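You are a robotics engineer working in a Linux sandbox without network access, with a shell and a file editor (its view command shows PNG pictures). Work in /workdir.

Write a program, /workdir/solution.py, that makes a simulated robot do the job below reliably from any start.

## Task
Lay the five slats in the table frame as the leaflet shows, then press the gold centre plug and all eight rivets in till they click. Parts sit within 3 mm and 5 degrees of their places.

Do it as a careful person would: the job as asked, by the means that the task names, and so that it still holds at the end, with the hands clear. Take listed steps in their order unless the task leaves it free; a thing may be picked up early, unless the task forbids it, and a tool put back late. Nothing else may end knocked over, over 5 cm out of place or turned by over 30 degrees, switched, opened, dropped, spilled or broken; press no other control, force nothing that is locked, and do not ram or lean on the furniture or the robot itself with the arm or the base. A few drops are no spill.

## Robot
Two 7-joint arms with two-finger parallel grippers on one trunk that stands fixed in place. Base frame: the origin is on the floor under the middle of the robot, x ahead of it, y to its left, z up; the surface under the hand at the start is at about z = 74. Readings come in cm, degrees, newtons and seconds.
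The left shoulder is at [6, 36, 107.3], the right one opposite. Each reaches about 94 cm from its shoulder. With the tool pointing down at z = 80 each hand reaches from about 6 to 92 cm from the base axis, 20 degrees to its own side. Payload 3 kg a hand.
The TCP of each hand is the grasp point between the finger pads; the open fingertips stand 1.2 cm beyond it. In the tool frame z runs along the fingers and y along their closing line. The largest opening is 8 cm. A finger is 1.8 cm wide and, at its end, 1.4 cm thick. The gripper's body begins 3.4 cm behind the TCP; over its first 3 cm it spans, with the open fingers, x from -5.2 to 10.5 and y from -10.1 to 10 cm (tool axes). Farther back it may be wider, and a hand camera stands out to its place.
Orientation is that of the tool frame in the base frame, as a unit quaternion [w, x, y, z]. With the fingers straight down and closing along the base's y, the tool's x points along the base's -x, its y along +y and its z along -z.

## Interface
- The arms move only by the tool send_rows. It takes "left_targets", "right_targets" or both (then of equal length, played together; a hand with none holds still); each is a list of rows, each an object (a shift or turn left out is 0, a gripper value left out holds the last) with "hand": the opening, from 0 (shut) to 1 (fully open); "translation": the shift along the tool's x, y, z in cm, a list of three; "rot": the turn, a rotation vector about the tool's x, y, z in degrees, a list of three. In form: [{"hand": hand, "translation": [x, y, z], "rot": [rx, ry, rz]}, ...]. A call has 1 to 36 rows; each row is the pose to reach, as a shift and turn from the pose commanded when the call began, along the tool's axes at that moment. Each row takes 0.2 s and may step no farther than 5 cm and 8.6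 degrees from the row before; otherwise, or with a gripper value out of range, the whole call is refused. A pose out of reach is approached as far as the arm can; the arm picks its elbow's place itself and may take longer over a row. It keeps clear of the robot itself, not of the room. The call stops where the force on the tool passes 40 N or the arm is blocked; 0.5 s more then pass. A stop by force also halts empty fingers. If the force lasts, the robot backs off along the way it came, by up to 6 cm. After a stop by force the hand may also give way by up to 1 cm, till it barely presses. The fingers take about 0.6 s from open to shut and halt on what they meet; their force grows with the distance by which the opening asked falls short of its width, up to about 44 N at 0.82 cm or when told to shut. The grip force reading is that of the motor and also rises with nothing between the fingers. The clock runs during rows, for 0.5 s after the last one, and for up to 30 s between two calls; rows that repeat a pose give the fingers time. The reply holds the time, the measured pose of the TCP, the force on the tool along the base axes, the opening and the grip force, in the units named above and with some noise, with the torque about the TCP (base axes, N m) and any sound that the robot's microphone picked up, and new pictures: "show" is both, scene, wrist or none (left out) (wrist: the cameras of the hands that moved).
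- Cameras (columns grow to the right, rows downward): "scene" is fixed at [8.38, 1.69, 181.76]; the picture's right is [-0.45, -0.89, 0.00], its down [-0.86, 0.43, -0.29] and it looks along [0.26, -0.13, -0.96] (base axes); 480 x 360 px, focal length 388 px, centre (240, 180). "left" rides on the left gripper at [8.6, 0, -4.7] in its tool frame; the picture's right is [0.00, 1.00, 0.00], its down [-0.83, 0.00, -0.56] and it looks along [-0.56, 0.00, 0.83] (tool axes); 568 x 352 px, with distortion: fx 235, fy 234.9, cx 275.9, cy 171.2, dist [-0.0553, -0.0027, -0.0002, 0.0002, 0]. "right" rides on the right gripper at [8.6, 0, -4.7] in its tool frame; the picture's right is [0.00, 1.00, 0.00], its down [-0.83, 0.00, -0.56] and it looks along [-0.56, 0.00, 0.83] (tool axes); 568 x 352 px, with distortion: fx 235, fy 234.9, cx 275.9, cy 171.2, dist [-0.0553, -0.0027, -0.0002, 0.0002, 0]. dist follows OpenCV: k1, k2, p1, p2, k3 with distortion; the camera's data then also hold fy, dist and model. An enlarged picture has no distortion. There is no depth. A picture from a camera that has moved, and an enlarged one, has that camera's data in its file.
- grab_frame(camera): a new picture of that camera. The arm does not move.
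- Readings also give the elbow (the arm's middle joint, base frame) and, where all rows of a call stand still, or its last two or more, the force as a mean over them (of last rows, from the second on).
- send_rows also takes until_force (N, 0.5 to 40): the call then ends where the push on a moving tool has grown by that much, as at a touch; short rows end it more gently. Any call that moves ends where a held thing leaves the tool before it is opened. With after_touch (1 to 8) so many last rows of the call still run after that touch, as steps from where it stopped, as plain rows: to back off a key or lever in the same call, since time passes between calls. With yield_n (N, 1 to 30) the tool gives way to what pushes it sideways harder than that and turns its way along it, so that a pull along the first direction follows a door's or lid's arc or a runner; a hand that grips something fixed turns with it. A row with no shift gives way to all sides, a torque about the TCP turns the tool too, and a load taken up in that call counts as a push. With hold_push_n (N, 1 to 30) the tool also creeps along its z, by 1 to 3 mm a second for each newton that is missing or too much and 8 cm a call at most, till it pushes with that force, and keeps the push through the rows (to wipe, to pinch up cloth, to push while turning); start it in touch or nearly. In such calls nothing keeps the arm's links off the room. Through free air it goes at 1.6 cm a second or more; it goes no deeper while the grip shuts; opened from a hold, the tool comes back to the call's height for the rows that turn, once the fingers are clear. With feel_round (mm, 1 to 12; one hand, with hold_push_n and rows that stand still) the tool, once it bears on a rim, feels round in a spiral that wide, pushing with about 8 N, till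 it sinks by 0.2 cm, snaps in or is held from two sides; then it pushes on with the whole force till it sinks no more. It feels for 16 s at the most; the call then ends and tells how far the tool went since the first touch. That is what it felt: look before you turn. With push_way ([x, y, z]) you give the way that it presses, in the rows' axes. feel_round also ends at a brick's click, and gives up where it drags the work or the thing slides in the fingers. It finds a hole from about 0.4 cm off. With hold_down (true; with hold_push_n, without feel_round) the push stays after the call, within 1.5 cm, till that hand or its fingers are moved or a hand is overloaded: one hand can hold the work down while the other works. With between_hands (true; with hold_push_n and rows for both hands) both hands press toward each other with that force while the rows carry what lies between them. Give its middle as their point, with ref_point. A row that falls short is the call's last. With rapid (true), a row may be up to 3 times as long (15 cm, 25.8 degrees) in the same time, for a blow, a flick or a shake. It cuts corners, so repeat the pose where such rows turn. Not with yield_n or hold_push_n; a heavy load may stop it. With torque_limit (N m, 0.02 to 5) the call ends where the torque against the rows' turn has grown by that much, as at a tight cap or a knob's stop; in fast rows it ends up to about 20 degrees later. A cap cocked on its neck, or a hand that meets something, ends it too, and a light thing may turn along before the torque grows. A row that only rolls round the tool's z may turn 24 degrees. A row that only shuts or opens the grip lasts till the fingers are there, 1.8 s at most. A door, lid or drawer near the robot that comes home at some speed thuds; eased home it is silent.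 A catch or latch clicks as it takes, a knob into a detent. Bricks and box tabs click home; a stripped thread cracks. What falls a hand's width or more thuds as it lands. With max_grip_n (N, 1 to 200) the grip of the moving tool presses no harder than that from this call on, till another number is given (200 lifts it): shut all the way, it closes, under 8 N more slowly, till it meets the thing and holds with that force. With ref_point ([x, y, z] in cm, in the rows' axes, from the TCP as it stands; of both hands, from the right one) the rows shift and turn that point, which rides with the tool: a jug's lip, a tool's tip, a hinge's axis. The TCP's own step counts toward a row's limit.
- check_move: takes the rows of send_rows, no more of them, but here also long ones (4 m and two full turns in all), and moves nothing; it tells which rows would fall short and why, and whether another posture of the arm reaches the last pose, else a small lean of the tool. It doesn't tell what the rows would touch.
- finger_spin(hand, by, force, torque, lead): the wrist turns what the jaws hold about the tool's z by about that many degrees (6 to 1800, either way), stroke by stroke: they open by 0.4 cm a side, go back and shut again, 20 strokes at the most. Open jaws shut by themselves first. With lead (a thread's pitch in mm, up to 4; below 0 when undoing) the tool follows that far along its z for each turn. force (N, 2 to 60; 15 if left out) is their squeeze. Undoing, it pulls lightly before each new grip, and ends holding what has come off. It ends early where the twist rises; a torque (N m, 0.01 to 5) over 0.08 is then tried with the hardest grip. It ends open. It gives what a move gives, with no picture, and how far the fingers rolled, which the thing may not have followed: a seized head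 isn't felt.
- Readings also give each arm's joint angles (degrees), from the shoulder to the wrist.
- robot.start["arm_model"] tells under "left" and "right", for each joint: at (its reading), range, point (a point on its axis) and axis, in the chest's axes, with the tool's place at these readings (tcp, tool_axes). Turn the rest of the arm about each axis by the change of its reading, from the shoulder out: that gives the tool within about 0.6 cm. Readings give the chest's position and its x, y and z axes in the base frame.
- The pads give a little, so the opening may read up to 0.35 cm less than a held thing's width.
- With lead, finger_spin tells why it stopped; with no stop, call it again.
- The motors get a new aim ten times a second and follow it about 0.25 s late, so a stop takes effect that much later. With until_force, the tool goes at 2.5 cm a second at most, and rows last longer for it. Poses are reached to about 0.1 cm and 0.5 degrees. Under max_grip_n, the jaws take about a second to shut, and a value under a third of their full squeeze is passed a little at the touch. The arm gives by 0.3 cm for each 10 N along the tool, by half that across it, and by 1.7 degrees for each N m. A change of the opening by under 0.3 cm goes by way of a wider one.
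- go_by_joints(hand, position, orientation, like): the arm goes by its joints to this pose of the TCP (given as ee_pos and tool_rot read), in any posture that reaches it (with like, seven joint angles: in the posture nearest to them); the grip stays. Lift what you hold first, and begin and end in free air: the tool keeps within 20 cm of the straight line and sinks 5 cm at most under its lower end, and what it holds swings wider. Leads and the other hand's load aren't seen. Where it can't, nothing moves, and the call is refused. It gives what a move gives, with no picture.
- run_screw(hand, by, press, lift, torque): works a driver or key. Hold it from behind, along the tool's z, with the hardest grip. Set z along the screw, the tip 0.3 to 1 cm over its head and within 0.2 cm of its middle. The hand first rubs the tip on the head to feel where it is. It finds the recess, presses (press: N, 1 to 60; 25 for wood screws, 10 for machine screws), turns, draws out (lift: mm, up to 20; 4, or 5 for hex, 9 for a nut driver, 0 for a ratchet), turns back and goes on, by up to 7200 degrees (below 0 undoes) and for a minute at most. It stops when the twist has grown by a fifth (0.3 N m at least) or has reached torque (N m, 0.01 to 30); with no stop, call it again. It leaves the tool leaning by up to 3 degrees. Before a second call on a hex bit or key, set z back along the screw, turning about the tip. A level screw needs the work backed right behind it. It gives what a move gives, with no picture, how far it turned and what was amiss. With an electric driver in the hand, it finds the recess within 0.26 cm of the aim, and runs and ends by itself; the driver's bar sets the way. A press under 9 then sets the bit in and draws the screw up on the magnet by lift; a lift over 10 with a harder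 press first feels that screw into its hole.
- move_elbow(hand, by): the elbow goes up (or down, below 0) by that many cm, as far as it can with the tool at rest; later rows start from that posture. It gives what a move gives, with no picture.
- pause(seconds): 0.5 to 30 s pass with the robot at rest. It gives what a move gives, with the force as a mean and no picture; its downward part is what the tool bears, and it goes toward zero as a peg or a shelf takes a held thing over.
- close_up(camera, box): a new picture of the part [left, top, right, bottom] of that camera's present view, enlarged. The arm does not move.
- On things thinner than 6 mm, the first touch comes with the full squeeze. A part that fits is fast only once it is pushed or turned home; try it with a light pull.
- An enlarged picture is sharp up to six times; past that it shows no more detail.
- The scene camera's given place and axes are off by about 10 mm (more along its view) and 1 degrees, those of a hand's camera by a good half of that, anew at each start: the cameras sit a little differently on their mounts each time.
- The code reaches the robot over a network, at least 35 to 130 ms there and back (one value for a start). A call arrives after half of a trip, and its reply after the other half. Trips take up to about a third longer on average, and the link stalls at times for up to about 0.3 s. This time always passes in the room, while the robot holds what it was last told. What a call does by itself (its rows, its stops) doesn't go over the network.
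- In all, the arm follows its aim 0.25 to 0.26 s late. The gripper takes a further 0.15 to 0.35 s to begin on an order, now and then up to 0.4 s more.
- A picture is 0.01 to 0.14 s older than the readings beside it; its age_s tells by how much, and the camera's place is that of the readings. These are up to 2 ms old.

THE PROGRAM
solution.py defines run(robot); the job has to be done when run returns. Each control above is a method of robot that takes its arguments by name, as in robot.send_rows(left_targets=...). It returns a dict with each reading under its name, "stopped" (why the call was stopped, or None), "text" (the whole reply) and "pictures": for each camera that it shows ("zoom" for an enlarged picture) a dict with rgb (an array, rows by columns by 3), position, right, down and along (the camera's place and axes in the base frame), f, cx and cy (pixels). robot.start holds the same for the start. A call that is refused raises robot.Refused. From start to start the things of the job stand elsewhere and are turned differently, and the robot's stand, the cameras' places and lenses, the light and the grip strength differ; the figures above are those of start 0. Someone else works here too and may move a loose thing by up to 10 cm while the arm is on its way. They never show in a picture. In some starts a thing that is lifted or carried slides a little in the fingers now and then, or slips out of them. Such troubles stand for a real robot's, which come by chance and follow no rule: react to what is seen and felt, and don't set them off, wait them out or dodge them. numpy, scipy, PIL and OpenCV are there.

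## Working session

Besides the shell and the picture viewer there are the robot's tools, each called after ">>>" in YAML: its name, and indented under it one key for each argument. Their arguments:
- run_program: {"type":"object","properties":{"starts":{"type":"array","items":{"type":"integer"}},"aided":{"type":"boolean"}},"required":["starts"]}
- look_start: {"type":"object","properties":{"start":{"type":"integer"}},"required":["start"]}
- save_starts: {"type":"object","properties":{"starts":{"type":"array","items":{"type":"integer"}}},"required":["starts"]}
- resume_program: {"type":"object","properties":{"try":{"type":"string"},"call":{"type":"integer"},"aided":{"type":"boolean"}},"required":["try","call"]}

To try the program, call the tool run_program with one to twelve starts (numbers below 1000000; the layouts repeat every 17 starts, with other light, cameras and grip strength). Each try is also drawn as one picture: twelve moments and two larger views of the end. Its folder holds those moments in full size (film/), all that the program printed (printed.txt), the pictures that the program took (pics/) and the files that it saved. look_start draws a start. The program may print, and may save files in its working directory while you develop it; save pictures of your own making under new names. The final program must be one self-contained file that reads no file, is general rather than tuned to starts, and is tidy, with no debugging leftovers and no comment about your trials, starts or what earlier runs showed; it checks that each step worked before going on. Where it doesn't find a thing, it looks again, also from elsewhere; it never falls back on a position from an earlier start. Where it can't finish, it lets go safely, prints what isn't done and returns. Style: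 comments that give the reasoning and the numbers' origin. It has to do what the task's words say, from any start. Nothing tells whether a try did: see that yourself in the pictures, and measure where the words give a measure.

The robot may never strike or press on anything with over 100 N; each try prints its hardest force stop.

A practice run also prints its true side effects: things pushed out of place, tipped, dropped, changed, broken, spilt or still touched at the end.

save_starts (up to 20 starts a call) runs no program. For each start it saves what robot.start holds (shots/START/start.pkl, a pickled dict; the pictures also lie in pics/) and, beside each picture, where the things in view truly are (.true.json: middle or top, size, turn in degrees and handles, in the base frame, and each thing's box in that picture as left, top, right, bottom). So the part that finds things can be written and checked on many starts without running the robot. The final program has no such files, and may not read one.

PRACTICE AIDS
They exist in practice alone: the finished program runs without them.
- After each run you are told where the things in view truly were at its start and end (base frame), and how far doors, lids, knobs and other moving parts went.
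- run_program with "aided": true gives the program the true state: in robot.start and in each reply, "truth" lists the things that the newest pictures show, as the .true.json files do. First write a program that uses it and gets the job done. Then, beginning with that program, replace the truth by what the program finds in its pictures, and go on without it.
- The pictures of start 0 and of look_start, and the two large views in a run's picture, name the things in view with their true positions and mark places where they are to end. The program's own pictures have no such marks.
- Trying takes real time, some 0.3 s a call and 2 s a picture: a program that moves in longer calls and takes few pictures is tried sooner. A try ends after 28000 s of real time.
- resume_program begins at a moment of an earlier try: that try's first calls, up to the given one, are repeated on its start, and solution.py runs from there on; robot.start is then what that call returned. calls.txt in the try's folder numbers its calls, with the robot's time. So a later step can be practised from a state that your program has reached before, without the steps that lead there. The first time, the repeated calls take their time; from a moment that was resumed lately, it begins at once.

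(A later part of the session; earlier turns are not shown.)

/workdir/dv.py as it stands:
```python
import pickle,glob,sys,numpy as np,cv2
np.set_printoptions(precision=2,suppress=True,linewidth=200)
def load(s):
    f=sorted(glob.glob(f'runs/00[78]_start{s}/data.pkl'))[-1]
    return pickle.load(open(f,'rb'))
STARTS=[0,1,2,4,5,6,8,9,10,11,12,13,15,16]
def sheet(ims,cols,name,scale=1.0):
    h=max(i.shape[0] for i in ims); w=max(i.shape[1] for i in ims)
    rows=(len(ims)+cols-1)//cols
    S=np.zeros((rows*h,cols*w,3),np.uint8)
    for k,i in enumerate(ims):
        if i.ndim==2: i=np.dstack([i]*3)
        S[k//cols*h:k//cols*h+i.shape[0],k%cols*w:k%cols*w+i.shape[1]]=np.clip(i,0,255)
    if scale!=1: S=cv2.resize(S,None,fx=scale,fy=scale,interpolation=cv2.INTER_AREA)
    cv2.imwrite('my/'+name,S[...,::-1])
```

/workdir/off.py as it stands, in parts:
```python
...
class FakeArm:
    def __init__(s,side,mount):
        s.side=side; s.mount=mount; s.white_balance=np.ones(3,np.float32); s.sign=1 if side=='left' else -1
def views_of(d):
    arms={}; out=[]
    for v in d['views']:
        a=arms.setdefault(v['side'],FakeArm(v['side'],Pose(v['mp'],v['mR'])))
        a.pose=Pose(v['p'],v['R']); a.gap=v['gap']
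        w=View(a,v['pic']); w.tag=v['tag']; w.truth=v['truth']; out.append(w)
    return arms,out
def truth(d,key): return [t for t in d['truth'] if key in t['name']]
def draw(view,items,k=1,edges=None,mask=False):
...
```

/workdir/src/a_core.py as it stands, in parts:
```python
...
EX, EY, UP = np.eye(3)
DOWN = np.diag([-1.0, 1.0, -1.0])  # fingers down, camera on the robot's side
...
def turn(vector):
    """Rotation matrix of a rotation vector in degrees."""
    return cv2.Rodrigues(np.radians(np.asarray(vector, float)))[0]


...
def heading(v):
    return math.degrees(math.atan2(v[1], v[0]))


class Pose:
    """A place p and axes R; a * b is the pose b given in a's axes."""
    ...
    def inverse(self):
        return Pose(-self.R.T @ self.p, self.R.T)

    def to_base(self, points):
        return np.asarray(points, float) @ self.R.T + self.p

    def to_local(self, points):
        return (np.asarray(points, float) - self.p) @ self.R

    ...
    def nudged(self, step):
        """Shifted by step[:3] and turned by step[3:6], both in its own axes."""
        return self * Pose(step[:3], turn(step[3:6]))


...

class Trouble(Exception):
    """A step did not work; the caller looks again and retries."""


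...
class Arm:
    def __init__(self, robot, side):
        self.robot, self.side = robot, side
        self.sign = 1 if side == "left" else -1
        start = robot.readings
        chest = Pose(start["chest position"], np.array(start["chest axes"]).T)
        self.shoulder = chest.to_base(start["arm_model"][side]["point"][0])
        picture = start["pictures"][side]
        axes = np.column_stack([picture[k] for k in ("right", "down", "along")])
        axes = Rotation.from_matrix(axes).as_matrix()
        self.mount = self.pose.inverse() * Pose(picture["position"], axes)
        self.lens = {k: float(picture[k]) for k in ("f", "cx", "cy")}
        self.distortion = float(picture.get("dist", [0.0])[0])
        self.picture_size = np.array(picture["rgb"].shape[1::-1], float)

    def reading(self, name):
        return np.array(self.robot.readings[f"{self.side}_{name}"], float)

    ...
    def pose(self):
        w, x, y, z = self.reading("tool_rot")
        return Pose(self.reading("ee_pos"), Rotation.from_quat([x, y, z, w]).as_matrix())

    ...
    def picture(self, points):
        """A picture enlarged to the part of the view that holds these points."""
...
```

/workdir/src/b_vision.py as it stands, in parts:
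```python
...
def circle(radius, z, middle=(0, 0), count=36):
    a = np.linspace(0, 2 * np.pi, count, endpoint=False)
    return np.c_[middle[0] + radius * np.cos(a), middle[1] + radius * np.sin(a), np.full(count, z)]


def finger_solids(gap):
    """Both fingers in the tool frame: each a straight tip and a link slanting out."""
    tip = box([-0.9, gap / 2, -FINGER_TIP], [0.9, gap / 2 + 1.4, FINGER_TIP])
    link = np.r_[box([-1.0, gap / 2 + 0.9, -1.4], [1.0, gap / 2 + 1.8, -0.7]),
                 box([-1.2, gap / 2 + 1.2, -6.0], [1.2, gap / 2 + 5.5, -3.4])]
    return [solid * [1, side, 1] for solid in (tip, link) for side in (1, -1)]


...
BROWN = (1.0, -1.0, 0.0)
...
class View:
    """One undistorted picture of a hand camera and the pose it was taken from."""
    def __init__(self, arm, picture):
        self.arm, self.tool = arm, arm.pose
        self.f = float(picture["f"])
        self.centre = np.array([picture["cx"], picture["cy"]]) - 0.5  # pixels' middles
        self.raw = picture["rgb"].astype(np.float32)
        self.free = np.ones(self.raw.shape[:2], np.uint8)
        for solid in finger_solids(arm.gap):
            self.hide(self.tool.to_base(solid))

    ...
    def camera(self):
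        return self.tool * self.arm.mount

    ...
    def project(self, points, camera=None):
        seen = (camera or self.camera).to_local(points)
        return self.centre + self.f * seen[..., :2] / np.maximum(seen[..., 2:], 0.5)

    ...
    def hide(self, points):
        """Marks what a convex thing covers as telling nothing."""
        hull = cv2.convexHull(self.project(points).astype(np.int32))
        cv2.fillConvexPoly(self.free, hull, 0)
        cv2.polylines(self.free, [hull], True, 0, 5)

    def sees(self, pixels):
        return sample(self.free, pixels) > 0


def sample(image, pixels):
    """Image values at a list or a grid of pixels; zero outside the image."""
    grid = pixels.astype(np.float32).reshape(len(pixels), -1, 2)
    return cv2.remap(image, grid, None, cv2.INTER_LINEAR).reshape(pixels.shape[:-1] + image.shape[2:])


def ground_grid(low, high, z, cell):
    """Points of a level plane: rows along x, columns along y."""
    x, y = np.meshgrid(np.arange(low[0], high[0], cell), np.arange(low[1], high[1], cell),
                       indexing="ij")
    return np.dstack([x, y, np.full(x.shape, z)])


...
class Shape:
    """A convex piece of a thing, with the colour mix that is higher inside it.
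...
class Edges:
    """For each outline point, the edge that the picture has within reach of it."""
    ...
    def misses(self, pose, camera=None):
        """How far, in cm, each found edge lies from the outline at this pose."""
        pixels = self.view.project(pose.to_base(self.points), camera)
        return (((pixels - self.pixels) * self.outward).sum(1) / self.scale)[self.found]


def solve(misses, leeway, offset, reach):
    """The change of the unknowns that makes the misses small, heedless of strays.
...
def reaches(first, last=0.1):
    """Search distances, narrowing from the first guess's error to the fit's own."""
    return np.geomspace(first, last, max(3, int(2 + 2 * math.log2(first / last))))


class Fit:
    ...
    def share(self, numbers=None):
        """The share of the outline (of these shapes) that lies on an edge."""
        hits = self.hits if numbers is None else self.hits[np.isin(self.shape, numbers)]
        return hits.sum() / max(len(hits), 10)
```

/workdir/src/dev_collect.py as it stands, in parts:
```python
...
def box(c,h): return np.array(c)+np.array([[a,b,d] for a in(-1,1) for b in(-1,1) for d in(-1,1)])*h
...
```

```bash
cd /workdir && python3 - <<'EOF'
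import re
p='src/b_vision.py'; s=open(p).read()
s=s.replace('''        self.arm, self.tool = arm, arm.pose
''','''        # The picture's axes come with one digit more than the tool's reading.
        self.arm, self.tool = arm, Pose(arm.pose.p, camera_axes(picture) @ arm.given_mount.R.T)
''')
open(p,'w').write(s)
p='src/a_core.py'; s=open(p).read()
s=s.replace('''        axes = np.column_stack([picture[k] for k in ("right", "down", "along")])
        axes = Rotation.from_matrix(axes).as_matrix()
        self.mount = self.pose.inverse() * Pose(picture["position"], axes)
''','''        self.given_mount = self.pose.inverse() * Pose(picture["position"], camera_axes(picture))
        self.mount = self.given_mount  # the camera in the tool frame, till it is calibrated
        self.white_balance = np.ones(3, np.float32)
''')
s=s.replace('''class Trouble(Exception):''','''def camera_axes(picture):
    axes = np.column_stack([picture[k] for k in ("right", "down", "along")])
    return Rotation.from_matrix(axes).as_matrix()


class Trouble(Exception):''')
open(p,'w').write(s)
p='off.py'; s=open(p).read()
s=s.replace("s.mount=mount;","s.mount=s.given_mount=mount;")
open(p,'w').write(s)
EOF
python3 t2.py
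cat > t5.py <<'EOF'
from t2 import *
cal=pickle.load(open('my/cal.pkl','rb'))
# fit frame dimensions
VS=[]
for s in STARTS[:8]:
    d=load(s); arms,V=views_of(d)
    for side,a in arms.items():
        c=cal[s,side]; a.mount=Pose(*c[:2])
        VS+=[(v,Pose(*c[2:])) for v in V if v.arm is a and v.tag in('cal','over')]
def prof(name,P,N,mix):
    # median miss for a set of points with outward 3D direction
    out=[]
    for v,F in VS:
        s=np.arange(-.5,.5,.01); cam=F.to_local(v.camera.p)
        for sel in (((cam-P)*N).sum(1)>3,((cam-P)*N).sum(1)<-1):
            Q=P[sel][:,None]+N[sel][:,None]*s[:,None]
            if not sel.any(): out.append(np.nan); continue
            u=v.project(F.to_base(Q)); ok=v.sees(u).all(1)
            if ok.sum()<3: out.append(np.nan); continue
            g=-np.gradient(sample(cv2.GaussianBlur(v.raw,(0,0),.8),u)[ok]@np.array(mix),axis=1); g=ndimage.gaussian_filter1d(g,3,axis=1)
            out.append(np.median(s[g.argmax(1)]))
    o=np.array(out).reshape(-1,2); print(name,'facing',np.nanpercentile(o[:,0],[25,50,75]).round(3),'away',np.nanpercentile(o[:,1],[25,50,75]).round(3))
C=circle(1,0,count=96)
for z in(.5,.6,.7): prof('ring out z%.1f'%z,C*15+[0,0,z],C,BROWN)
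for z in(.6,): prof('ring in',C*14.33+[0,0,z],-C,BROWN)
for z in(-1.5,-2,-2.5): prof('ring in low z%.1f'%z,C*14.33+[0,0,z],-C,BROWN);prof('ring out low',C*15+[0,0,z],C,BROWN)
y=np.r_[-12,-11,-10,-6,-5,-4,4,5,6,10,11,12.]
for z in (0,-1,-1.5,-2):
  for x,n in[(6.3,1),(4.1,-1)]:
    P=np.array([[sx*x,yy,z] for sx in(-1,1) for yy in y]); prof('rail %.1f z%.1f'%(x,z),P,np.sign(P)*[n,0,0],BROWN)
  P=np.array([[xx,sy*1.6,z] for sy in(-1,1) for xx in np.arange(-3,3.1,.5)]); prof('bar',P,np.sign(P)*[0,1,0],BROWN)
EOF
python3 t5.py 2>&1 | grep -v -i warn
```

```text
0 l dF [-0.03  0.05 -0.01] yaw -0.16 [ 0.58  0.23  0.11 -0.27 -0.41  0.18] res 0.0183 896 bias -0.012 t 0.8
0 r dF [ 0.01  0.05 -0.05] yaw -0.02 [ 0.28  0.31 -0.9  -0.52  0.2   0.2 ] res 0.0242 896 bias 0.008 t 0.7
1 l dF [ 0.    0.04 -0.  ] yaw 0.10 [ 0.48  0.4   0.49 -0.24  0.19 -0.4 ] res 0.0177 895 bias -0.006 t 0.7
1 r dF [-0.01  0.03 -0.04] yaw 0.09 [ 0.25 -0.05  0.39 -0.01  0.92  0.5 ] res 0.0182 896 bias 0.003 t 0.7
2 l dF [-0.02  0.02  0.04] yaw -0.11 [ 0.36 -0.17  0.59  0.01  0.35  0.14] res 0.0180 896 bias -0.005 t 0.5
2 r dF [-0.01  0.01  0.01] yaw 0.05 [-0.05  0.08 -0.69  0.12 -0.16 -0.23] res 0.0173 896 bias -0.012 t 0.5
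4 l dF [-0.01 -0.01  0.02] yaw -0.02 [-0.01 -0.17 -0.69 -0.   -0.1  -0.13] res 0.0173 896 bias -0.008 t 0.6
4 r dF [-0.01  0.02 -0.06] yaw -0.07 [-0.36  0.22  0.56  0.03  0.17 -0.46] res 0.0242 896 bias 0.009 t 0.7
5 l dF [-0.02  0.02  0.03] yaw 0.05 [ 0.13  0.49 -0.71 -0.16 -0.1   0.66] res 0.0175 895 bias -0.007 t 0.7
5 r dF [-0.02  0.03 -0.03] yaw 0.10 [ 0.14  0.07  0.29 -0.02 -0.07 -0.31] res 0.0184 896 bias 0.002 t 0.7
6 l dF [0.   0.03 0.01] yaw -0.11 [ 0.32  0.09 -0.41  0.01  0.16 -0.15] res 0.0202 896 bias 0.003 t 0.6
6 r dF [-0.01  0.04 -0.01] yaw 0.25 [-0.63 -0.21 -0.91 -0.09 -0.16 -0.18] res 0.0182 896 bias -0.005 t 0.6
8 l dF [-0.01  0.01 -0.04] yaw -0.14 [0.57 0.27 1.21 0.13 0.28 0.23] res 0.0173 893 bias 0.006 t 0.6
8 r dF [ 0.   -0.01  0.01] yaw 0.13 [-0.1  -0.03  1.1  -0.27 -0.2  -0.08] res 0.0174 896 bias -0.001 t 0.7
9 l dF [ 0.03  0.05 -0.01] yaw 0.03 [-1.34  0.31 -0.51 -0.43  0.68 -0.27] res 0.0246 895 bias 0.006 t 0.7
9 r dF [0.01 0.04 0.05] yaw -0.02 [ 0.14 -0.15  1.21  0.05 -0.21 -0.42] res 0.0208 896 bias 0.005 t 0.7
10 l dF [-0.01  0.03 -0.01] yaw 0.06 [ 0.37 -0.24 -0.77  0.28  0.67 -0.19] res 0.0179 896 bias -0.001 t 0.6
10 r dF [-0.02 -0.01 -0.03] yaw 0.31 [-0.   -0.12  0.48  0.58 -0.34  0.47] res 0.0166 896 bias -0.005 t 0.7
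11 l dF [-0.03  0.03  0.05] yaw -0.26 [-0.09 -0.12 -0.8  -0.55  0.09 -0.14] res 0.0209 896 bias 0.009 t 0.6
11 r dF [-0.02  0.01 -0.05] yaw 0.07 [-0.01 -0.82 -0.36 -0.08 -0.34  0.36] res 0.0207 896 bias 0.008 t 0.7
12 l dF [-0.01 -0.01 -0.01] yaw -0.02 [0.51 0.16 0.92 0.44 0.01 0.37] res 0.0174 896 bias -0.001 t 0.6
12 r dF [-0.01 -0.02  0.02] yaw 0.05 [-0.06 -0.58  1.65 -0.21 -0.27  0.45] res 0.0172 896 bias -0.002 t 0.7
13 l dF [ 0.01  0.02 -0.06] yaw -0.17 [ 0.57 -0.47  0.21 -0.09 -0.48  0.15] res 0.0255 896 bias 0.017 t 0.7
13 r dF [ 0.    0.04 -0.03] yaw -0.15 [ 0.09 -0.07 -0.88  0.4   0.57 -0.02] res 0.0207 896 bias 0.006 t 0.6
15 l dF [-0.01 -0.   -0.04] yaw -0.15 [ 0.24  0.4  -0.42 -0.02 -0.06  0.2 ] res 0.0206 896 bias 0.007 t 0.6
15 r dF [-0.03 -0.02 -0.03] yaw -0.25 [ 0.37  0.1   0.66 -0.18  0.4  -0.  ] res 0.0188 896 bias 0.001 t 0.6
16 l dF [ 0.    0.02 -0.04] yaw 0.02 [-0.25 -0.27 -1.42  0.29  0.2   0.03] res 0.0179 896 bias 0.002 t 0.6
16 r dF [ 0.01  0.02 -0.01] yaw 0.05 [-0.1   0.07  0.23  0.31 -0.29  0.59] res 0.0203 896 bias 0.004 t 0.5
ring out z0.5 facing [0.   0.01 0.07] away [-0.01  0.01  0.03]
ring out z0.6 facing [0.01 0.04 0.07] away [-0.07 -0.06 -0.05]
ring out z0.7 facing [0.04 0.05 0.07] away [-0.16 -0.14 -0.12]
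ring in facing [-0.01  0.    0.08] away [0.06 0.08 0.1 ]
ring in low z-1.5 facing [-0.06 -0.01  0.01] away [0.22 0.29 0.37]
ring out low facing [-0.29 -0.21 -0.15] away [0.15 0.27 0.32]
ring in low z-2.0 facing [-0.34 -0.29 -0.18] away [0.28 0.34 0.39]
ring out low facing [-0.34 -0.25 -0.17] away [0.02 0.17 0.29]
ring in low z-2.5 facing [-0.36 -0.25 -0.14] away [0.34 0.4  0.44]
ring out low facing [-0.39 -0.32 -0.23] away [-0.41 -0.34 -0.13]
rail 6.3 z0.0 facing [0.   0.01 0.01] away [-0.02 -0.01  0.  ]
rail 4.1 z0.0 facing [-0.01  0.01  0.02] away [-0.02 -0.01  0.  ]
bar facing [-0.01  0.    0.02] away [-0.01  0.    0.  ]
rail 6.3 z-1.0 facing [0.17 0.2  0.23] away [0.4  0.49 0.49]
rail 4.1 z-1.0 facing [-0.5  -0.44 -0.19] away [0.06 0.08 0.1 ]
bar facing [-0.38 -0.37 -0.34] away [0.12 0.42 0.49]
rail 6.3 z-1.5 facing [-0.2  -0.19 -0.17] away [-0.41 -0.12  0.05]
rail 4.1 z-1.5 facing [-0.28 -0.14 -0.13] away [0.08 0.12 0.15]
bar facing [-0.5 -0.5 -0.5] away [0.18 0.39 0.49]
rail 6.3 z-2.0 facing [-0.43 -0.43 -0.41] away [-0.16 -0.07  0.04]
rail 4.1 z-2.0 facing [-0.36 -0.29  0.28] away [0.13 0.18 0.21]
bar facing [-0.32 -0.28 -0.27] away [0.09 0.15 0.28]
```

```bash
cd /workdir && cat > t6.py <<'EOF'
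from off import *
import sys
holes=[Shape(DARK,circle(.77,0),False,.2)]+[Shape(DARK,circle(.353,0,(x,y)),False,.2) for x in(-5.2,5.2) for y in(-11,-5.5,5.5,11)]
def rect(x0,x1,y0,y1): return box([x0,y0,0],[x1,y1,0])
rails=[Shape(BROWN,rect(x-1.1,x+1.1,-12.9,12.9),spacing=.5) for x in(-5.2,5.2)]+[Shape(BROWN,rect(-5,5,-1.6,1.6),spacing=.5)]
ring=[Shape(BROWN,circle(15,.5,count=144),False,.5)]
inner=[Shape(np.negative(BROWN),circle(14.3,.5,count=144),False,.5)]
def calibrate(arm,views,frame,fine,extra=(0,0,0)):
    offset=np.zeros(15); leeway=[2,2,1,0,0,5, 1,1,1,1,1,1]+list(extra)
    base=[(v.f,v.centre.copy()) for v in views]
    def setx(o):
        for v,(f,c) in zip(views,base): v.f=f*(1+o[0]/100); v.centre=c+o[1:]
    for dist in reaches(2.0):
        shapes=fine if dist<.5 else rails+ring
        edges=[Edges(v,frame,shapes,dist) for v in views]
        def miss(x):
            setx(offset[12:]+x[12:])
            return np.concatenate([e.misses(frame.nudged(x[:6]),e.view.tool*arm.mount.nudged(x[6:])) for e in edges])
        step=solve(miss,leeway,offset,dist)
        frame=frame.nudged(step[:6]); arm.mount=arm.mount.nudged(step[6:]); offset+=step; setx(offset[12:])
    m=np.concatenate([e.misses(frame) for e in edges]); setx(np.zeros(3))
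    return frame,offset,np.median(abs(m))
DATA={s:load(s) for s in STARTS}
for name,fine,extra,tags in [('holes',holes,(0,0,0),('cal',)),('all',holes+rails+ring,(0,0,0),('cal',)),('rails',rails+ring+inner,(0,0,0),('cal',)),('all+f',holes+rails+ring,(1,1,1),('cal',)),('all+survey',holes+rails+ring,(0,0,0),('cal','survey','over')),('all+survey+f',holes+rails+ring,(1,1,1),('cal','survey','over'))]:
  rng=np.random.default_rng(0); out=[]
  for s in STARTS:
    d=DATA[s]; arms,V=views_of(d); c=np.array(truth(d,'frame')[0]['centre']); c[2]=78.5
    for side,a in arms.items():
        F,off,m=calibrate(a,[v for v in V if v.arm is a and v.tag in tags],Pose(c+rng.normal(0,.6,3)*[1,1,0],turn(UP*rng.normal(0,2))),fine,extra)
        out.append(np.r_[F.p-c,heading(F.R[:,0]),off[12:],m])
  o=np.array(out); print(name,'mean',o.mean(0).round(3).tolist(),'\n    std',o.std(0).round(3).tolist())
EOF
python3 t6.py
```

```text
holes mean [-0.006, 0.017, -0.011, 0.051, 0.0, 0.0, 0.0, 0.02] 
    std [0.014, 0.02, 0.033, 0.154, 0.0, 0.0, 0.0, 0.003]
all mean [-0.015, 0.018, -0.025, -0.002, 0.0, 0.0, 0.0, 0.015] 
    std [0.015, 0.022, 0.025, 0.15, 0.0, 0.0, 0.0, 0.001]
rails mean [-0.016, 0.018, -0.029, -0.01, 0.0, 0.0, 0.0, 0.014] 
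    std [0.015, 0.022, 0.027, 0.137, 0.0, 0.0, 0.0, 0.002]
all+f mean [-0.014, 0.018, -0.022, -0.005, 0.083, -0.0, -0.294, 0.015] 
    std [0.014, 0.022, 0.028, 0.12, 0.2, 0.271, 0.24, 0.001]
all+survey mean [-0.015, 0.018, -0.027, 0.01, 0.0, 0.0, 0.0, 0.021] 
    std [0.015, 0.021, 0.025, 0.035, 0.0, 0.0, 0.0, 0.002]
all+survey+f mean [-0.014, 0.018, -0.017, 0.019, 0.013, 0.041, -0.286, 0.021] 
    std [0.015, 0.021, 0.028, 0.047, 0.124, 0.166, 0.199, 0.002]
```

```bash
cd /workdir && cat > src/c_things.py <<'EOF'


# ---------------------------------------------------------------- the things of the job
# All sizes were measured in calibrated pictures. Heights count from the top of
# the frame's rails; x runs along the slats as they lie in the frame.

BOARD_Z, TABLE_Z = -3.4, -4.5
FRAME_RADIUS, RING_Z = 15.0, 0.5
RAIL_X, SEAT_PITCH = 5.2, 5.5
RAILS = [Shape(BROWN, box([x - 1.1, -12.9, 0], [x + 1.1, 12.9, 0]), spacing=0.5)
         for x in (-RAIL_X, RAIL_X)] + [Shape(BROWN, box([-5, -1.6, 0], [5, 1.6, 0]), spacing=0.5)]
RING = Shape(BROWN, circle(FRAME_RADIUS, RING_Z, count=144), False, 0.5)
RAIL_HOLES = [Shape(DARK, circle(0.77, 0), False, 0.2)] + [
    Shape(DARK, circle(0.353, 0, (x, seat * SEAT_PITCH)), False, 0.2)
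    for x in (-RAIL_X, RAIL_X) for seat in (-2, -1, 1, 2)]


def calibrate(arm, views, frame):
    """Fits the camera's place on the hand and the frame's pose together."""
    leeway, offset = [2, 2, 1, 0, 0, 5] + [1] * 6, np.zeros(12)
    for reach in reaches(2.0):
        shapes = RAILS + [RING] + (RAIL_HOLES if reach < 0.5 else [])
        edges = [Edges(view, frame, shapes, reach) for view in views]
        step = solve(lambda x: np.concatenate([
            e.misses(frame.nudged(x[:6]), e.view.tool * arm.mount.nudged(x[6:])) for e in edges
        ]), leeway, offset, reach)
        frame, arm.mount, offset = frame.nudged(step[:6]), arm.mount.nudged(step[6:]), offset + step
    return frame
EOF
cat > t7.py <<'EOF'
from off import *
res={}
for s in STARTS:
    d=load(s); arms,V=views_of(d); c=np.array(truth(d,'frame')[0]['centre']); c[2]=78.5
    for side,a in arms.items():
        vs=[v for v in V if v.arm is a]
        F=calibrate(a,[v for v in vs if v.tag in('cal','survey','over')],Pose(c))
        res[s,side]=(a.mount.p,a.mount.R,F.p,F.R)
        G=ground_grid([-16,-42],[16,42],BOARD_Z,.5); G=F.to_base(G); cols=[]
        for v in vs:
            u=v.project(G); px=sample(v.raw,u)[v.sees(u)]
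            g=np.log(px[:,1]+1)-np.log(px[:,0]+1); 
            if len(px)<200: continue
            sel=px[g>np.percentile(g,90)-.06]; m=np.median(sel,0); cols.append([m[0]/m[1],m[2]/m[1],m[1]])
        cols=np.array(cols); print(s,side[0],np.median(cols,0),cols[:7].std(0).round(3),cols[:7,2])
pickle.dump(res,open('my/cal.pkl','wb'))
EOF
python3 t7.py
```

```text
0 l [  0.86   0.88 109.65] [ 0.    0.   12.34] [104.28  85.72 105.   117.41 109.35 123.99 122.93]
0 r [  0.84   0.92 120.4 ] [ 0.    0.   19.08] [103.8  121.   120.91 119.06 143.   164.81 144.35]
1 l [  0.89   0.87 135.33] [ 0.    0.01 13.88] [156.15 117.5  131.46 132.02 120.88 145.72 151.54]
1 r [  0.88   0.87 142.2 ] [ 0.    0.01 16.21] [109.43 119.04 130.26 133.   156.47 154.   144.12]
2 l [  0.93   0.83 162.06] [ 0.    0.01 19.7 ] [162.98 124.04 170.25 183.34 148.36 167.09 185.4 ]
2 r [  0.94   0.84 122.22] [ 0.    0.01 11.44] [103.89 118.85 120.16 119.35 139.69 135.47 132.47]
4 l [  0.87   0.87 140.11] [ 0.01  0.01 15.12] [150.31 120.7  137.56 141.31 126.89 156.18 167.15]
4 r [  0.86   0.88 173.19] [ 0.01  0.01 16.32] [141.29 165.03 174.88 172.83 192.74 193.   175.  ]
5 l [  0.83   0.9  137.24] [ 0.01  0.   15.28] [145.15 106.56 116.43 142.62 118.56 139.95 146.96]
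5 r [  0.85   0.95 135.11] [ 0.01  0.01 15.49] [111.84 127.   128.8  131.3  135.11 158.15 157.22]
6 l [  0.87   0.9  160.01] [ 0.   0.  13.2] [163.49 132.12 148.41 150.97 146.31 171.1  170.21]
6 r [  0.83   0.91 132.02] [ 0.01  0.01 13.53] [103.   118.17 132.02 126.32 137.35 142.23 144.08]
8 l [  0.88   0.83 131.17] [0.   0.   9.48] [136.33 114.27 127.41 134.71 131.17 134.01 148.22]
8 r [  0.88   0.84 135.59] [ 0.    0.01 12.34] [116.72 126.87 131.   121.75 139.76 153.2  146.51]
9 l [  0.81   0.87 126.15] [ 0.    0.   12.28] [126.23 102.18 116.   118.6  115.   126.07 145.12]
9 r [  0.79   0.91 124.86] [ 0.    0.   12.99] [100.24 114.24 124.91 124.8  131.23 142.6  135.2 ]
10 l [  0.83   0.91 131.17] [ 0.    0.   12.24] [134.27 101.59 119.16 119.76 126.5  127.97 143.53]
10 r [  0.88   0.88 125.13] [ 0.    0.   18.82] [100.71 122.89 120.46 124.4  146.54 158.55 149.64]
11 l [  0.87   0.84 135.16] [ 0.    0.   12.16] [143.05 107.44 115.72 120.82 132.82 137.57 136.34]
11 r [  0.9    0.86 127.57] [ 0.    0.   15.54] [103.81 112.92 122.3  127.57 141.14 148.78 143.61]
12 l [  0.89   0.86 144.61] [ 0.    0.   12.73] [154.02 116.   129.69 138.72 131.39 144.09 153.6 ]
12 r [  0.87   0.89 128.29] [ 0.    0.   13.85] [105.3  119.73 120.   119.76 138.44 149.88 134.89]
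13 l [  0.91   0.79 113.53] [ 0.    0.01 10.21] [112.88  90.13 103.35 115.59 116.03 111.96 124.61]
13 r [  0.89   0.82 147.94] [ 0.    0.   17.79] [120.99 127.39 145.66 141.75 166.12 166.8  166.31]
15 l [  0.87   0.91 123.89] [ 0.    0.   11.99] [134.06 108.31 115.44 123.89 123.28 142.43 141.56]
15 r [  0.83   0.93 134.13] [ 0.    0.   14.93] [115.54 102.01 140.23 134.13 133.84 150.59 126.21]
16 l [  0.93   0.8  134.89] [ 0.    0.   14.74] [143.   107.51 128.   121.61 118.94 133.31 155.28]
16 r [  0.73   0.93 170.52] [ 0.    0.   16.88] [144.06 161.87 168.33 170.52 192.37 197.75 177.28]
```

```bash
cd /workdir && cat >> off.py <<'EOF'
def calibrated(s):
    cal=pickle.load(open('my/cal.pkl','rb')); d=load(s); arms,V=views_of(d)
    for side,a in arms.items():
        c=cal[s,side]; a.mount=Pose(*c[:2]); a.F=Pose(*c[2:])
        v=[v for v in V if v.arm is a and v.tag=='cal'][0]
        G=a.F.to_base(ground_grid([-10,-10],[10,10],BOARD_Z,.5)); u=v.project(G); px=sample(v.raw,u)[v.sees(u)]
        g=px[:,1]/(px[:,0]+1); m=np.median(px[g>np.percentile(g,70)],0); a.white_balance=(np.array([.86,1,.88])*m[1]/m).astype(np.float32)
    return d,arms,V
EOF
cat > t8.py <<'EOF'
from off import *
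ims=[]
for s in [1,9]:
    d,arms,V=calibrated(s); a=arms['right']
    for v in V:
        if v.arm is a and v.tag=='survey':
            G=a.F.to_base(ground_grid([-14,-46],[14,-28],-1.1,.04)); im=sample(v.rgb,v.project(G)).copy()
            im[::25,:]*=.8; im[:,::25]*=.8; im[350]=255; im[:,150]=255
            ims.append(im)
sheet(ims,3,'a.png')
EOF
python3 t8.py
```

```text
(no output)
```

View /workdir/my/a.png

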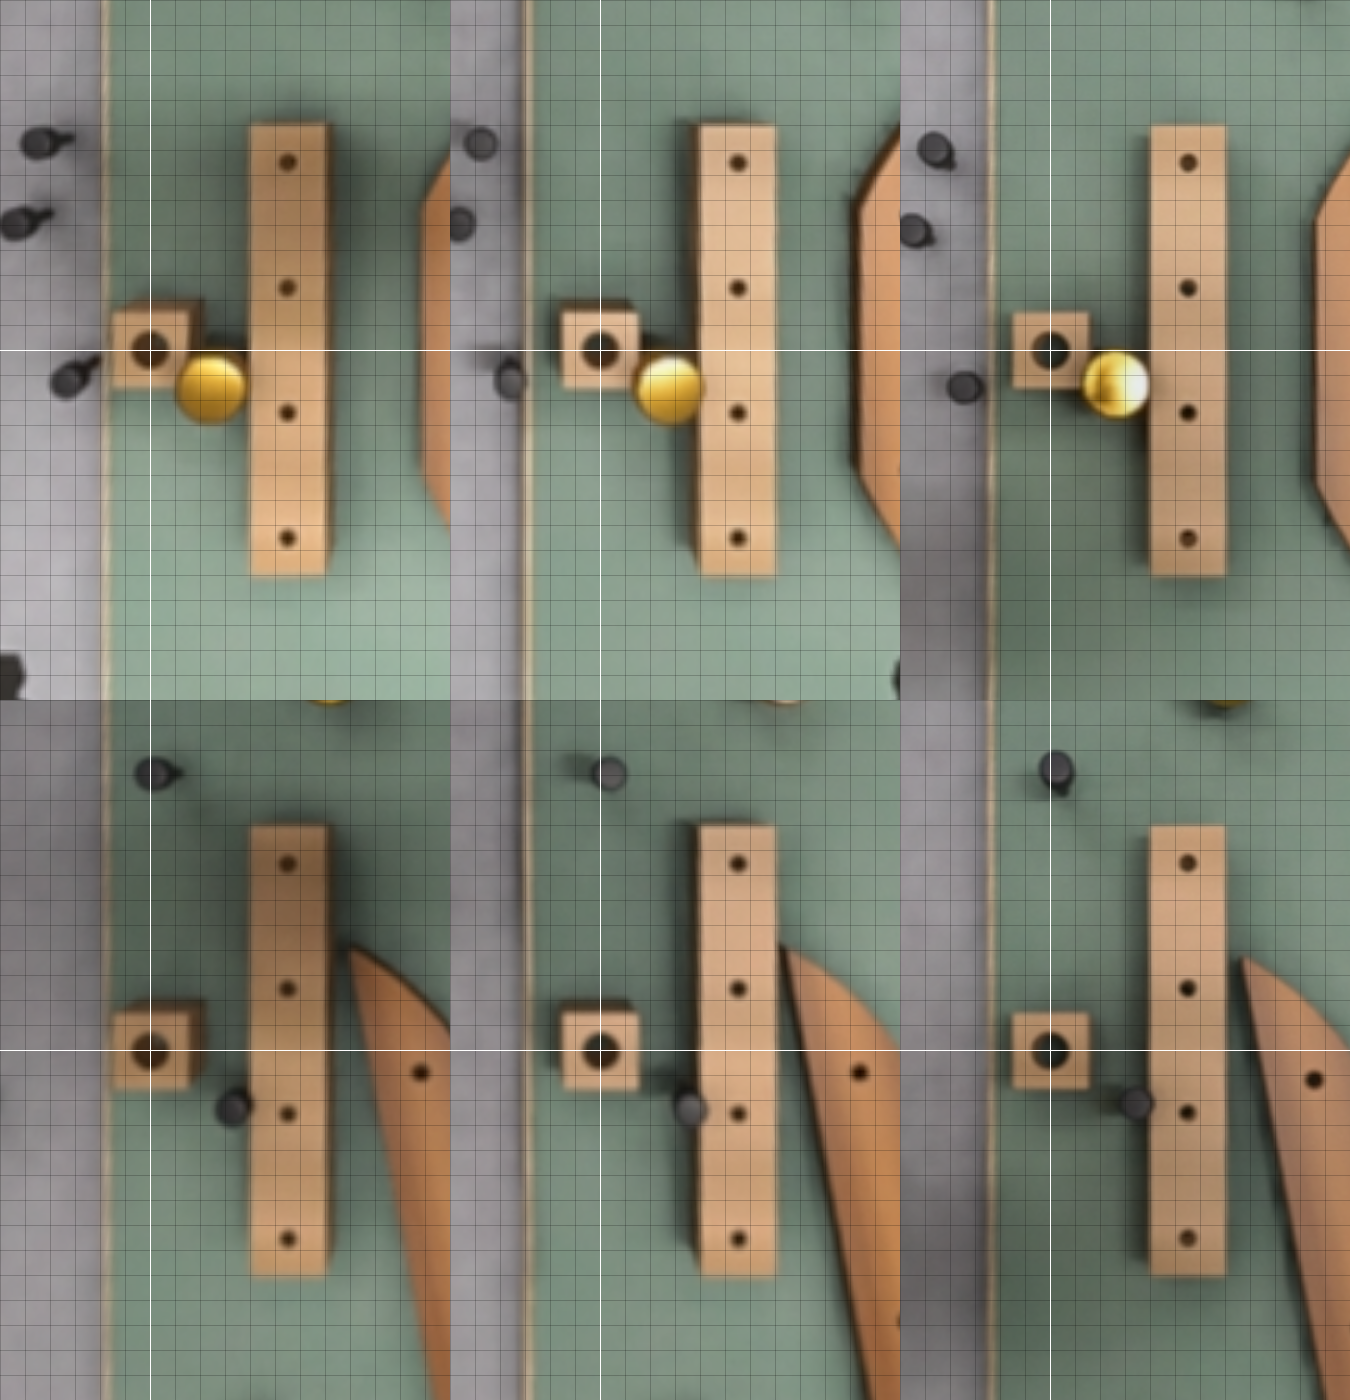

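```bash
cd /workdir && cat >> src/c_things.py <<'EOF'


class SlatKind:
    """A slat: origin in the middle of its top face, the curved ends toward +y."""
    width, thickness = 4.0, 1.4

    def __init__(self, name, seat):
        self.name, self.seat = name, seat
        y = np.linspace(-2, 2, 9)
        x = np.sqrt(14.1**2 - (y + seat * SEAT_PITCH) ** 2)  # the ends lie on one circle
        self.top = np.c_[np.r_[x, -x[::-1]], np.r_[y, y[::-1]], np.zeros(18)]
        self.corners = np.r_[self.top, self.top - self.thickness * UP]
        self.holes = [(0, 0.81)] if seat == 0 else [(-RAIL_X, 0.39), (RAIL_X, 0.39)]
        self.solids = [self.corners]
        self.shapes = [Shape(WOOD, self.corners, spacing=0.4)] + [
            Shape(DARK, circle(radius, 0, (x, 0)), False, 0.1) for x, radius in self.holes]


def rounded_cylinder(radius, low, high, low_rounding, high_rounding):
    a = np.linspace(0, np.pi / 2, 4)
    rings = [(radius - r * (1 - c), z + way * r * (s - 1))
             for z, way, r in ((low, -1, low_rounding), (high, 1, high_rounding))
             for c, s in zip(np.cos(a), np.sin(a))]
    return np.concatenate([circle(r, z) for r, z in rings])


class PinKind:
    """A rivet or the plug: origin in the middle of its head, the stem toward -z."""
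    head_height, length = 1.0, 2.5  # length: from the origin to the stem's tip

    def __init__(self, name, mix, head_radius, stem_radius, hole_radius):
        self.name, self.mix = name, mix
        self.width, self.stem_radius, self.hole_radius = 2 * head_radius, stem_radius, hole_radius
        self.solids = [rounded_cylinder(head_radius, -0.5, 0.5, 0.02, 0.2),
                       rounded_cylinder(stem_radius, -self.length, -0.4, 0.12, 0.02)]
        self.corners = np.concatenate(self.solids)
        self.shapes = [Shape(mix, self.solids[0], spacing=0.1),
                       Shape(DARK, self.solids[1], spacing=0.1)]


LONG, MIDDLING, SHORT = SLATS = [SlatKind(name + " slat", seat) for seat, name
                                 in enumerate(("long", "middling", "short"))]
PLUG = PinKind("plug", GOLD, 1.4, 0.7, 0.81)
RIVET = PinKind("rivet", DARK, 0.7, 0.3, 0.39)

# The three wooden holders that are fixed on the board, about the board's middle.
HOLDERS = [box([-half, y - 1.5, BOARD_Z], [half, y + 1.5, -1.1])
           for half, y in ((9, 40.5), (9, -34.5), (1.5, -40))]


class Part:
    def __init__(self, kind, pose):
        self.kind, self.pose = kind, pose

    @property
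    def corners(self):
        return self.pose.to_base(self.kind.corners)
EOF
cat > t9.py <<'EOF'
from off import *
cal=pickle.load(open('my/cal.pkl','rb'))
d,arms,V=calibrated(15); ims=[]
for name,kind in [('hold5',PLUG),('over5',PLUG),('hold6',RIVET),('over6',RIVET),('hold7',RIVET),('over7',RIVET)]:
    z=pickle.load(open(f'runs/004_start15/{name}.pkl','rb')); a=arms['right']; a.pose=Pose(z['tcp'],z['R']); a.gap=2.6 if kind is PLUG else 1.27
    v=View(a,z); v.free[:]=1
    for s in finger_solids(a.gap+.1): v.hide(v.tool.to_base(s))
    g=v.tool*Pose([0,0,.8],DOWN)
    f=Fit([v],g,kind.shapes,[.5,.1,.5,1,10,0],.4); r=v.tool.inverse()*f.pose
    print(name,r.p.round(3),r.R[:,2].round(3),f.share([0]),f.share([1]))
    ims.append(draw(v,[(f.pose,kind.shapes)],k=2,edges=f.edges[0])[:560,220:800])
sheet(ims,3,'a.png')
EOF
python3 t9.py
```

```text
hold5 [-0.1  -0.02  0.77] [-0.03  0.   -1.  ] 1.0 1.0
over5 [-0.17 -0.02  0.82] [-0.02  0.   -1.  ] 0.9642857142857143 0.9047619047619048
hold6 [-0.19 -0.06  0.86] [-0.05  0.01 -1.  ] 1.0 1.0
over6 [-0.21 -0.05  0.88] [-0.05  0.01 -1.  ] 1.0 0.9
hold7 [-0.21 -0.03  0.81] [-0.07  0.01 -1.  ] 1.0 1.0
over7 [-0.23 -0.03  0.83] [-0.06  0.   -1.  ] 1.0 1.0
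```

View /workdir/my/a.png

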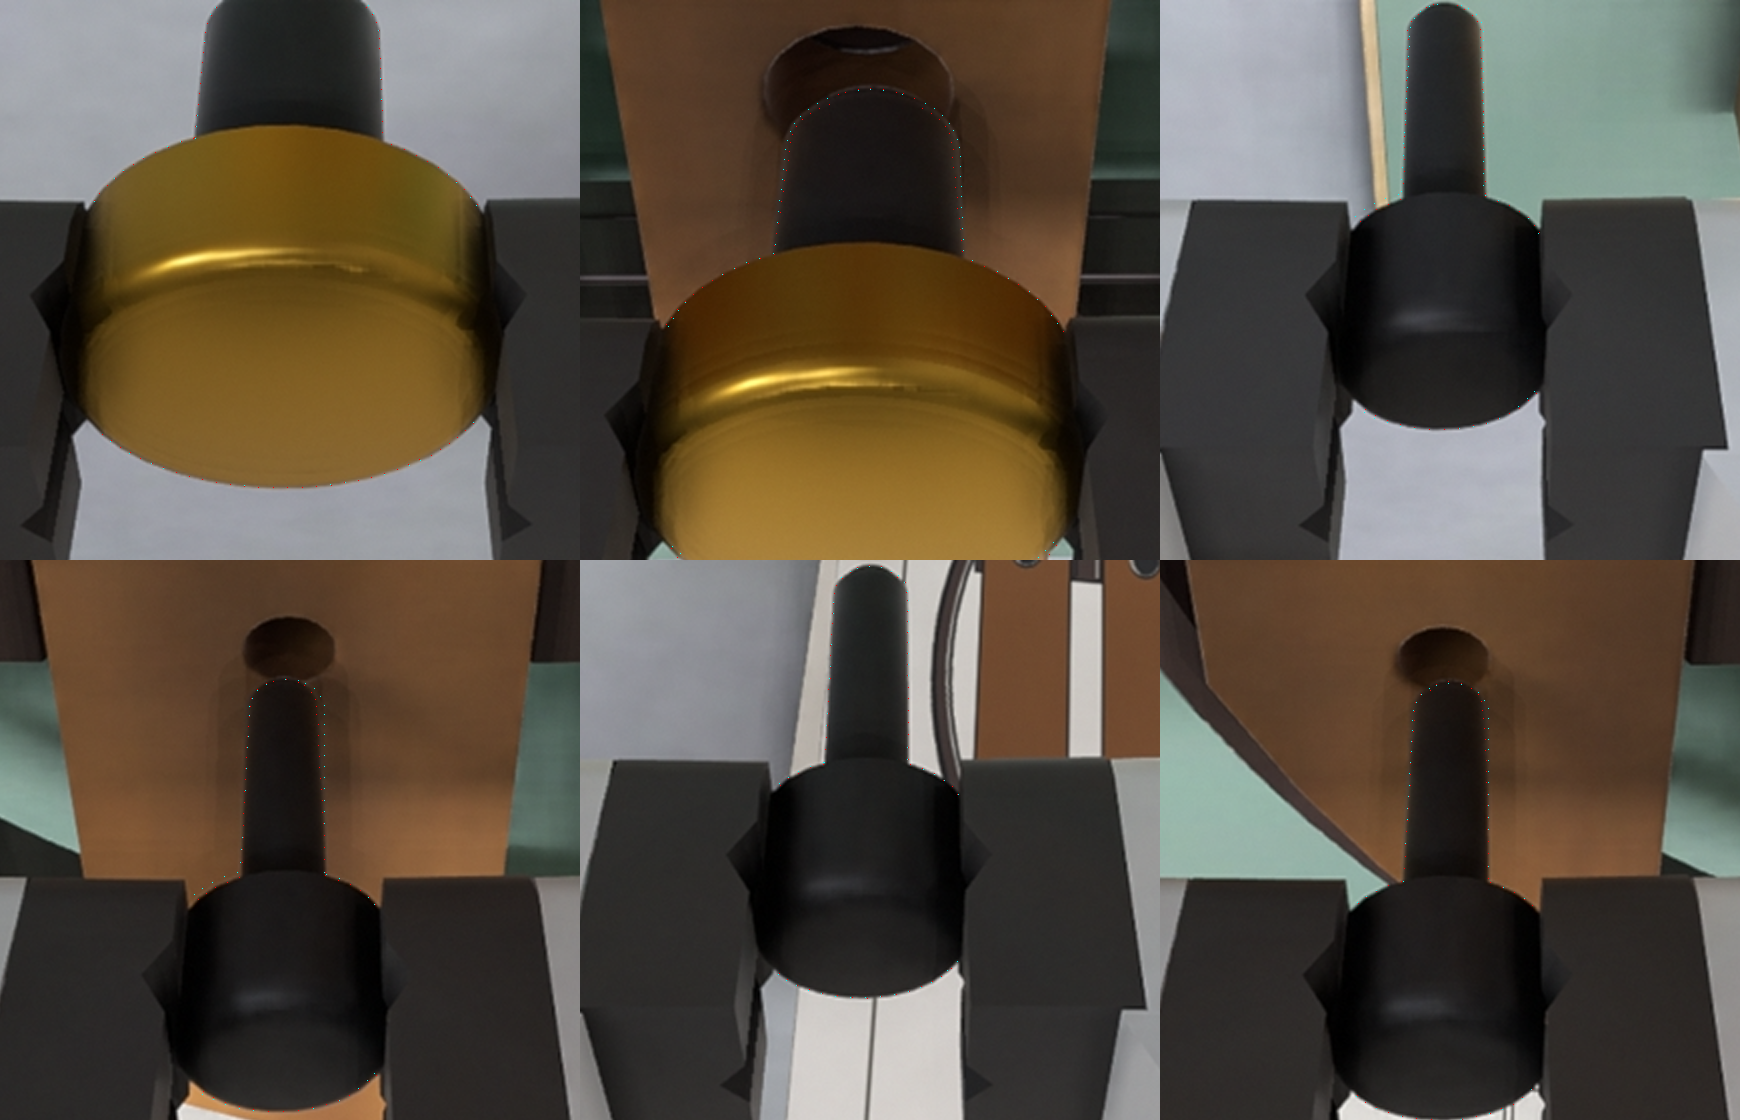

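```bash
cd /workdir && cat > t10.py <<'EOF'
from off import *
def mk(g,mix): 
    R,r,rl,rh,rt,L,H=g
    return [Shape(mix,rounded_cylinder(R,-.5,H-.5,rl,rh),spacing=.1),Shape(DARK,rounded_cylinder(r,-L,-.4,rt,.02),spacing=.1)]
def cost(shapes,items,lee):
    out=[]
    for vs,g in items:
        f=Fit(vs,g,shapes,lee,.12); m=np.concatenate([e.misses(f.pose) for e in f.edges]); out.append(np.mean(np.log1p((m/.01)**2)))
    return np.mean(out)
d,arms,V=calibrated(15); H={PLUG:[],RIVET:[]}
for name,kind in [('hold5',PLUG),('over5',PLUG),('hold6',RIVET),('over6',RIVET),('hold7',RIVET),('over7',RIVET)]:
    z=pickle.load(open(f'runs/004_start15/{name}.pkl','rb')); a=arms['right']; a.pose=Pose(z['tcp'],z['R']); a.gap=2.6 if kind is PLUG else 1.27
    v=View(a,z); H[kind].append(([v],v.tool*Pose([0,0,.76],DOWN)))
from scipy.optimize import minimize
for kind,g0 in[(RIVET,[.7,.3,.02,.2,.12,2.5,1]),(PLUG,[1.4,.7,.02,.2,.12,2.5,1])]:
    g=np.array(g0,float); lee=[0.001,.1,.3,1,0.01,0]
    c=cost(mk(g,kind.mix),H[kind],lee); print(kind.name,c)
    for st in(.04,.02,.01,.005):
      for rep in range(2):
        for i in range(5):
            for sg in(1,-1):
                while True:
                    h=g.copy(); h[i]+=sg*st
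                    if h[i]<0: break
                    c2=cost(mk(h,kind.mix),H[kind],lee)
                    if c2<c: g,c=h,c2
                    else: break
    print(g.round(3).tolist(),c)
    for vs,p in H[kind]:
        f=Fit(vs,p,mk(g,kind.mix),[.5,.1,.5,1,10,0],.3); r=vs[0].tool.inverse()*f.pose; print(r.p.round(3).tolist(),r.R[:,2].round(3).tolist())
EOF
python3 t10.py
```

```text
rivet 1.039924899862145
[0.74, 0.29, 0.0, 0.19, 0.16, 2.5, 1.0] 0.6335681402804585
[0.003, -0.057, 0.808] [-0.006, 0.008, -1.0]
[-0.028, -0.056, 0.826] [-0.004, 0.007, -1.0]
[0.036, -0.029, 0.735] [-0.013, 0.003, -1.0]
[-0.028, -0.027, 0.769] [-0.016, 0.003, -1.0]
plug 1.6984243540270274
[1.48, 0.7, 0.02, 0.24, 0.12, 2.5, 1.0] 1.0679437438111838
[-0.223, -0.028, 0.819] [-0.062, 0.002, -0.998]
[-0.372, -0.031, 0.924] [-0.042, 0.002, -0.999]
```

```bash
cd /workdir && cat > t11.py <<'EOF'
from off import *
def mk(g,mix): 
    R,r,rl,rh,rt,L,H=g
    return [Shape(mix,rounded_cylinder(R,-.5,H-.5,rl,rh),spacing=.1),Shape(DARK,rounded_cylinder(r,-L,-.4,rt,.02),spacing=.1)]
def cost(shapes,items,lee):
    out=[]
    for vs,g in items:
        edges=[Edges(v,g,shapes,.12) for v in vs]
        st=solve(lambda x:np.concatenate([e.misses(g.nudged(x)) for e in edges]),lee,np.zeros(6),.1)
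        m=np.concatenate([e.misses(g.nudged(st)) for e in edges]); out.append(np.mean(np.log1p((m/.02)**2)))
    return np.mean(out)
H={PLUG:[],RIVET:[]}
for s in STARTS:
    d,arms,V=calibrated(s)
    for kind in H:
        for t in truth(d,kind.name)[:2]:
            vs=[v for v in V if v.tag=='%s %.1f %.1f'%(t['name'],*t['centre'][:2])]
            if t['tilt']==0 and len(vs)==2:
                f=Fit(vs,Pose(np.array(t['centre'])+UP),kind.shapes,[.3,.3,.3,0,0,0],.3); H[kind].append((vs,f.pose,np.array(t['centre'])+UP))
for kind,g0 in[(RIVET,[.7,.3,.02,.2,.12,2.5,1]),(PLUG,[1.4,.7,.02,.2,.12,2.5,1])]:
    g=np.array(g0,float); lee=[.3,.3,.3,0,0,0]; it=[h[:2] for h in H[kind][::2 if kind is RIVET else 1]]
    c=cost(mk(g,kind.mix),it,lee); print(kind.name,c,len(it))
    for st in(.04,.02,.01):
        for i in range(7):
            for sg in(1,-1):
                while True:
                    h=g.copy(); h[i]+=sg*st
                    if h[i]<0: break
                    c2=cost(mk(h,kind.mix),it,lee)
                    if c2<c: g,c=h,c2
                    else: break
    print(g.round(3).tolist(),c)
    o=[]
    for vs,p,t in H[kind]:
        f=Fit(vs,p,mk(g,kind.mix),[.5,.5,.5,10,10,0],.3); o.append(np.r_[f.pose.p-t,np.degrees(f.pose.R[:2,2])])
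    print(np.mean(o,0).round(3).tolist(),np.std(o,0).round(3).tolist())
EOF
python3 t11.py
```

```text
rivet 0.695867026046571 13
[0.7, 0.29, 0.15, 0.19, 0.13, 2.5, 0.98] 0.4470407992125231
[-0.007, 0.015, 0.022, 0.134, 0.097] [0.025, 0.021, 0.047, 0.185, 0.128]
plug 0.7949848992179104 12
[1.37, 0.71, 0.04, 0.24, 0.2, 2.47, 1.04] 0.3715369351357107
[-0.001, 0.01, 0.085, -0.054, -0.233] [0.024, 0.02, 0.041, 0.297, 0.615]
```

```bash
cd /workdir && cat > t12.py <<'EOF'
from off import *
def mk(g,mix): 
    R,r,rl,rh,rt,L,H=g
    return [Shape(mix,rounded_cylinder(R,-.5,H-.5,rl,rh),spacing=.05),Shape(DARK,rounded_cylinder(r,-L,-.4,rt,.02),spacing=.05)]
ims=[]
d,arms,V=calibrated(9)
t=[t for t in truth(d,'rivet') if t['tilt']>30][0]; print(t)
vs=[v for v in V if v.tag=='%s %.1f %.1f'%(t['name'],*t['centre'][:2])]
sh=mk([.7,.29,.02,.2,.13,2.5,1],DARK); best=None
for az in range(0,360,30):
    R=turn(az*UP)@turn(t['tilt']*EY); f=Fit(vs,Pose(np.array(t['centre'])+R[:,2],R),sh,[.5,.5,.5,20,20,0],.6)
    if best is None or f.share()>best.share(): best=f
print(best.pose.p,best.pose.R[:,2],best.share())
for v,e in zip(vs,best.edges):
    im=draw(v,[(best.pose,sh)],k=5); u=(v.project(best.pose.to_base([0,0,-1]))+.5)*5
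    ims.append(cv2.getRectSubPix(im,(600,600),(float(u[0]),float(u[1]))))
d,arms,V=calibrated(15)
z=pickle.load(open(f'runs/004_start15/hold6.pkl','rb')); a=arms['right']; a.pose=Pose(z['tcp'],z['R']); a.gap=1.27
v=View(a,z); v.raw=v.raw**.7*255**.3
f=Fit([v],v.tool*Pose([0,0,.8],DOWN),sh,[.001,.1,.5,1,.001,0],.3); print((v.tool.inverse()*f.pose).p)
ims.append(draw(v,[(f.pose,sh)],k=2.7)[:600,380:980])
sheet(ims,3,'a.png')
EOF
python3 t12.py
```

```text
{'name': 'black push rivet', 'centre': [43.8, 30.4, 75.3], 'size': [1.4, 1.4, 3.0], 'yaw': -158.0, 'tilt': 55, 'foot_top_z': [73.8, 76.8]}
[44.57 30.51 75.89] [0.81 0.1  0.57] 0.865
[ 0.   -0.05  0.79]
```

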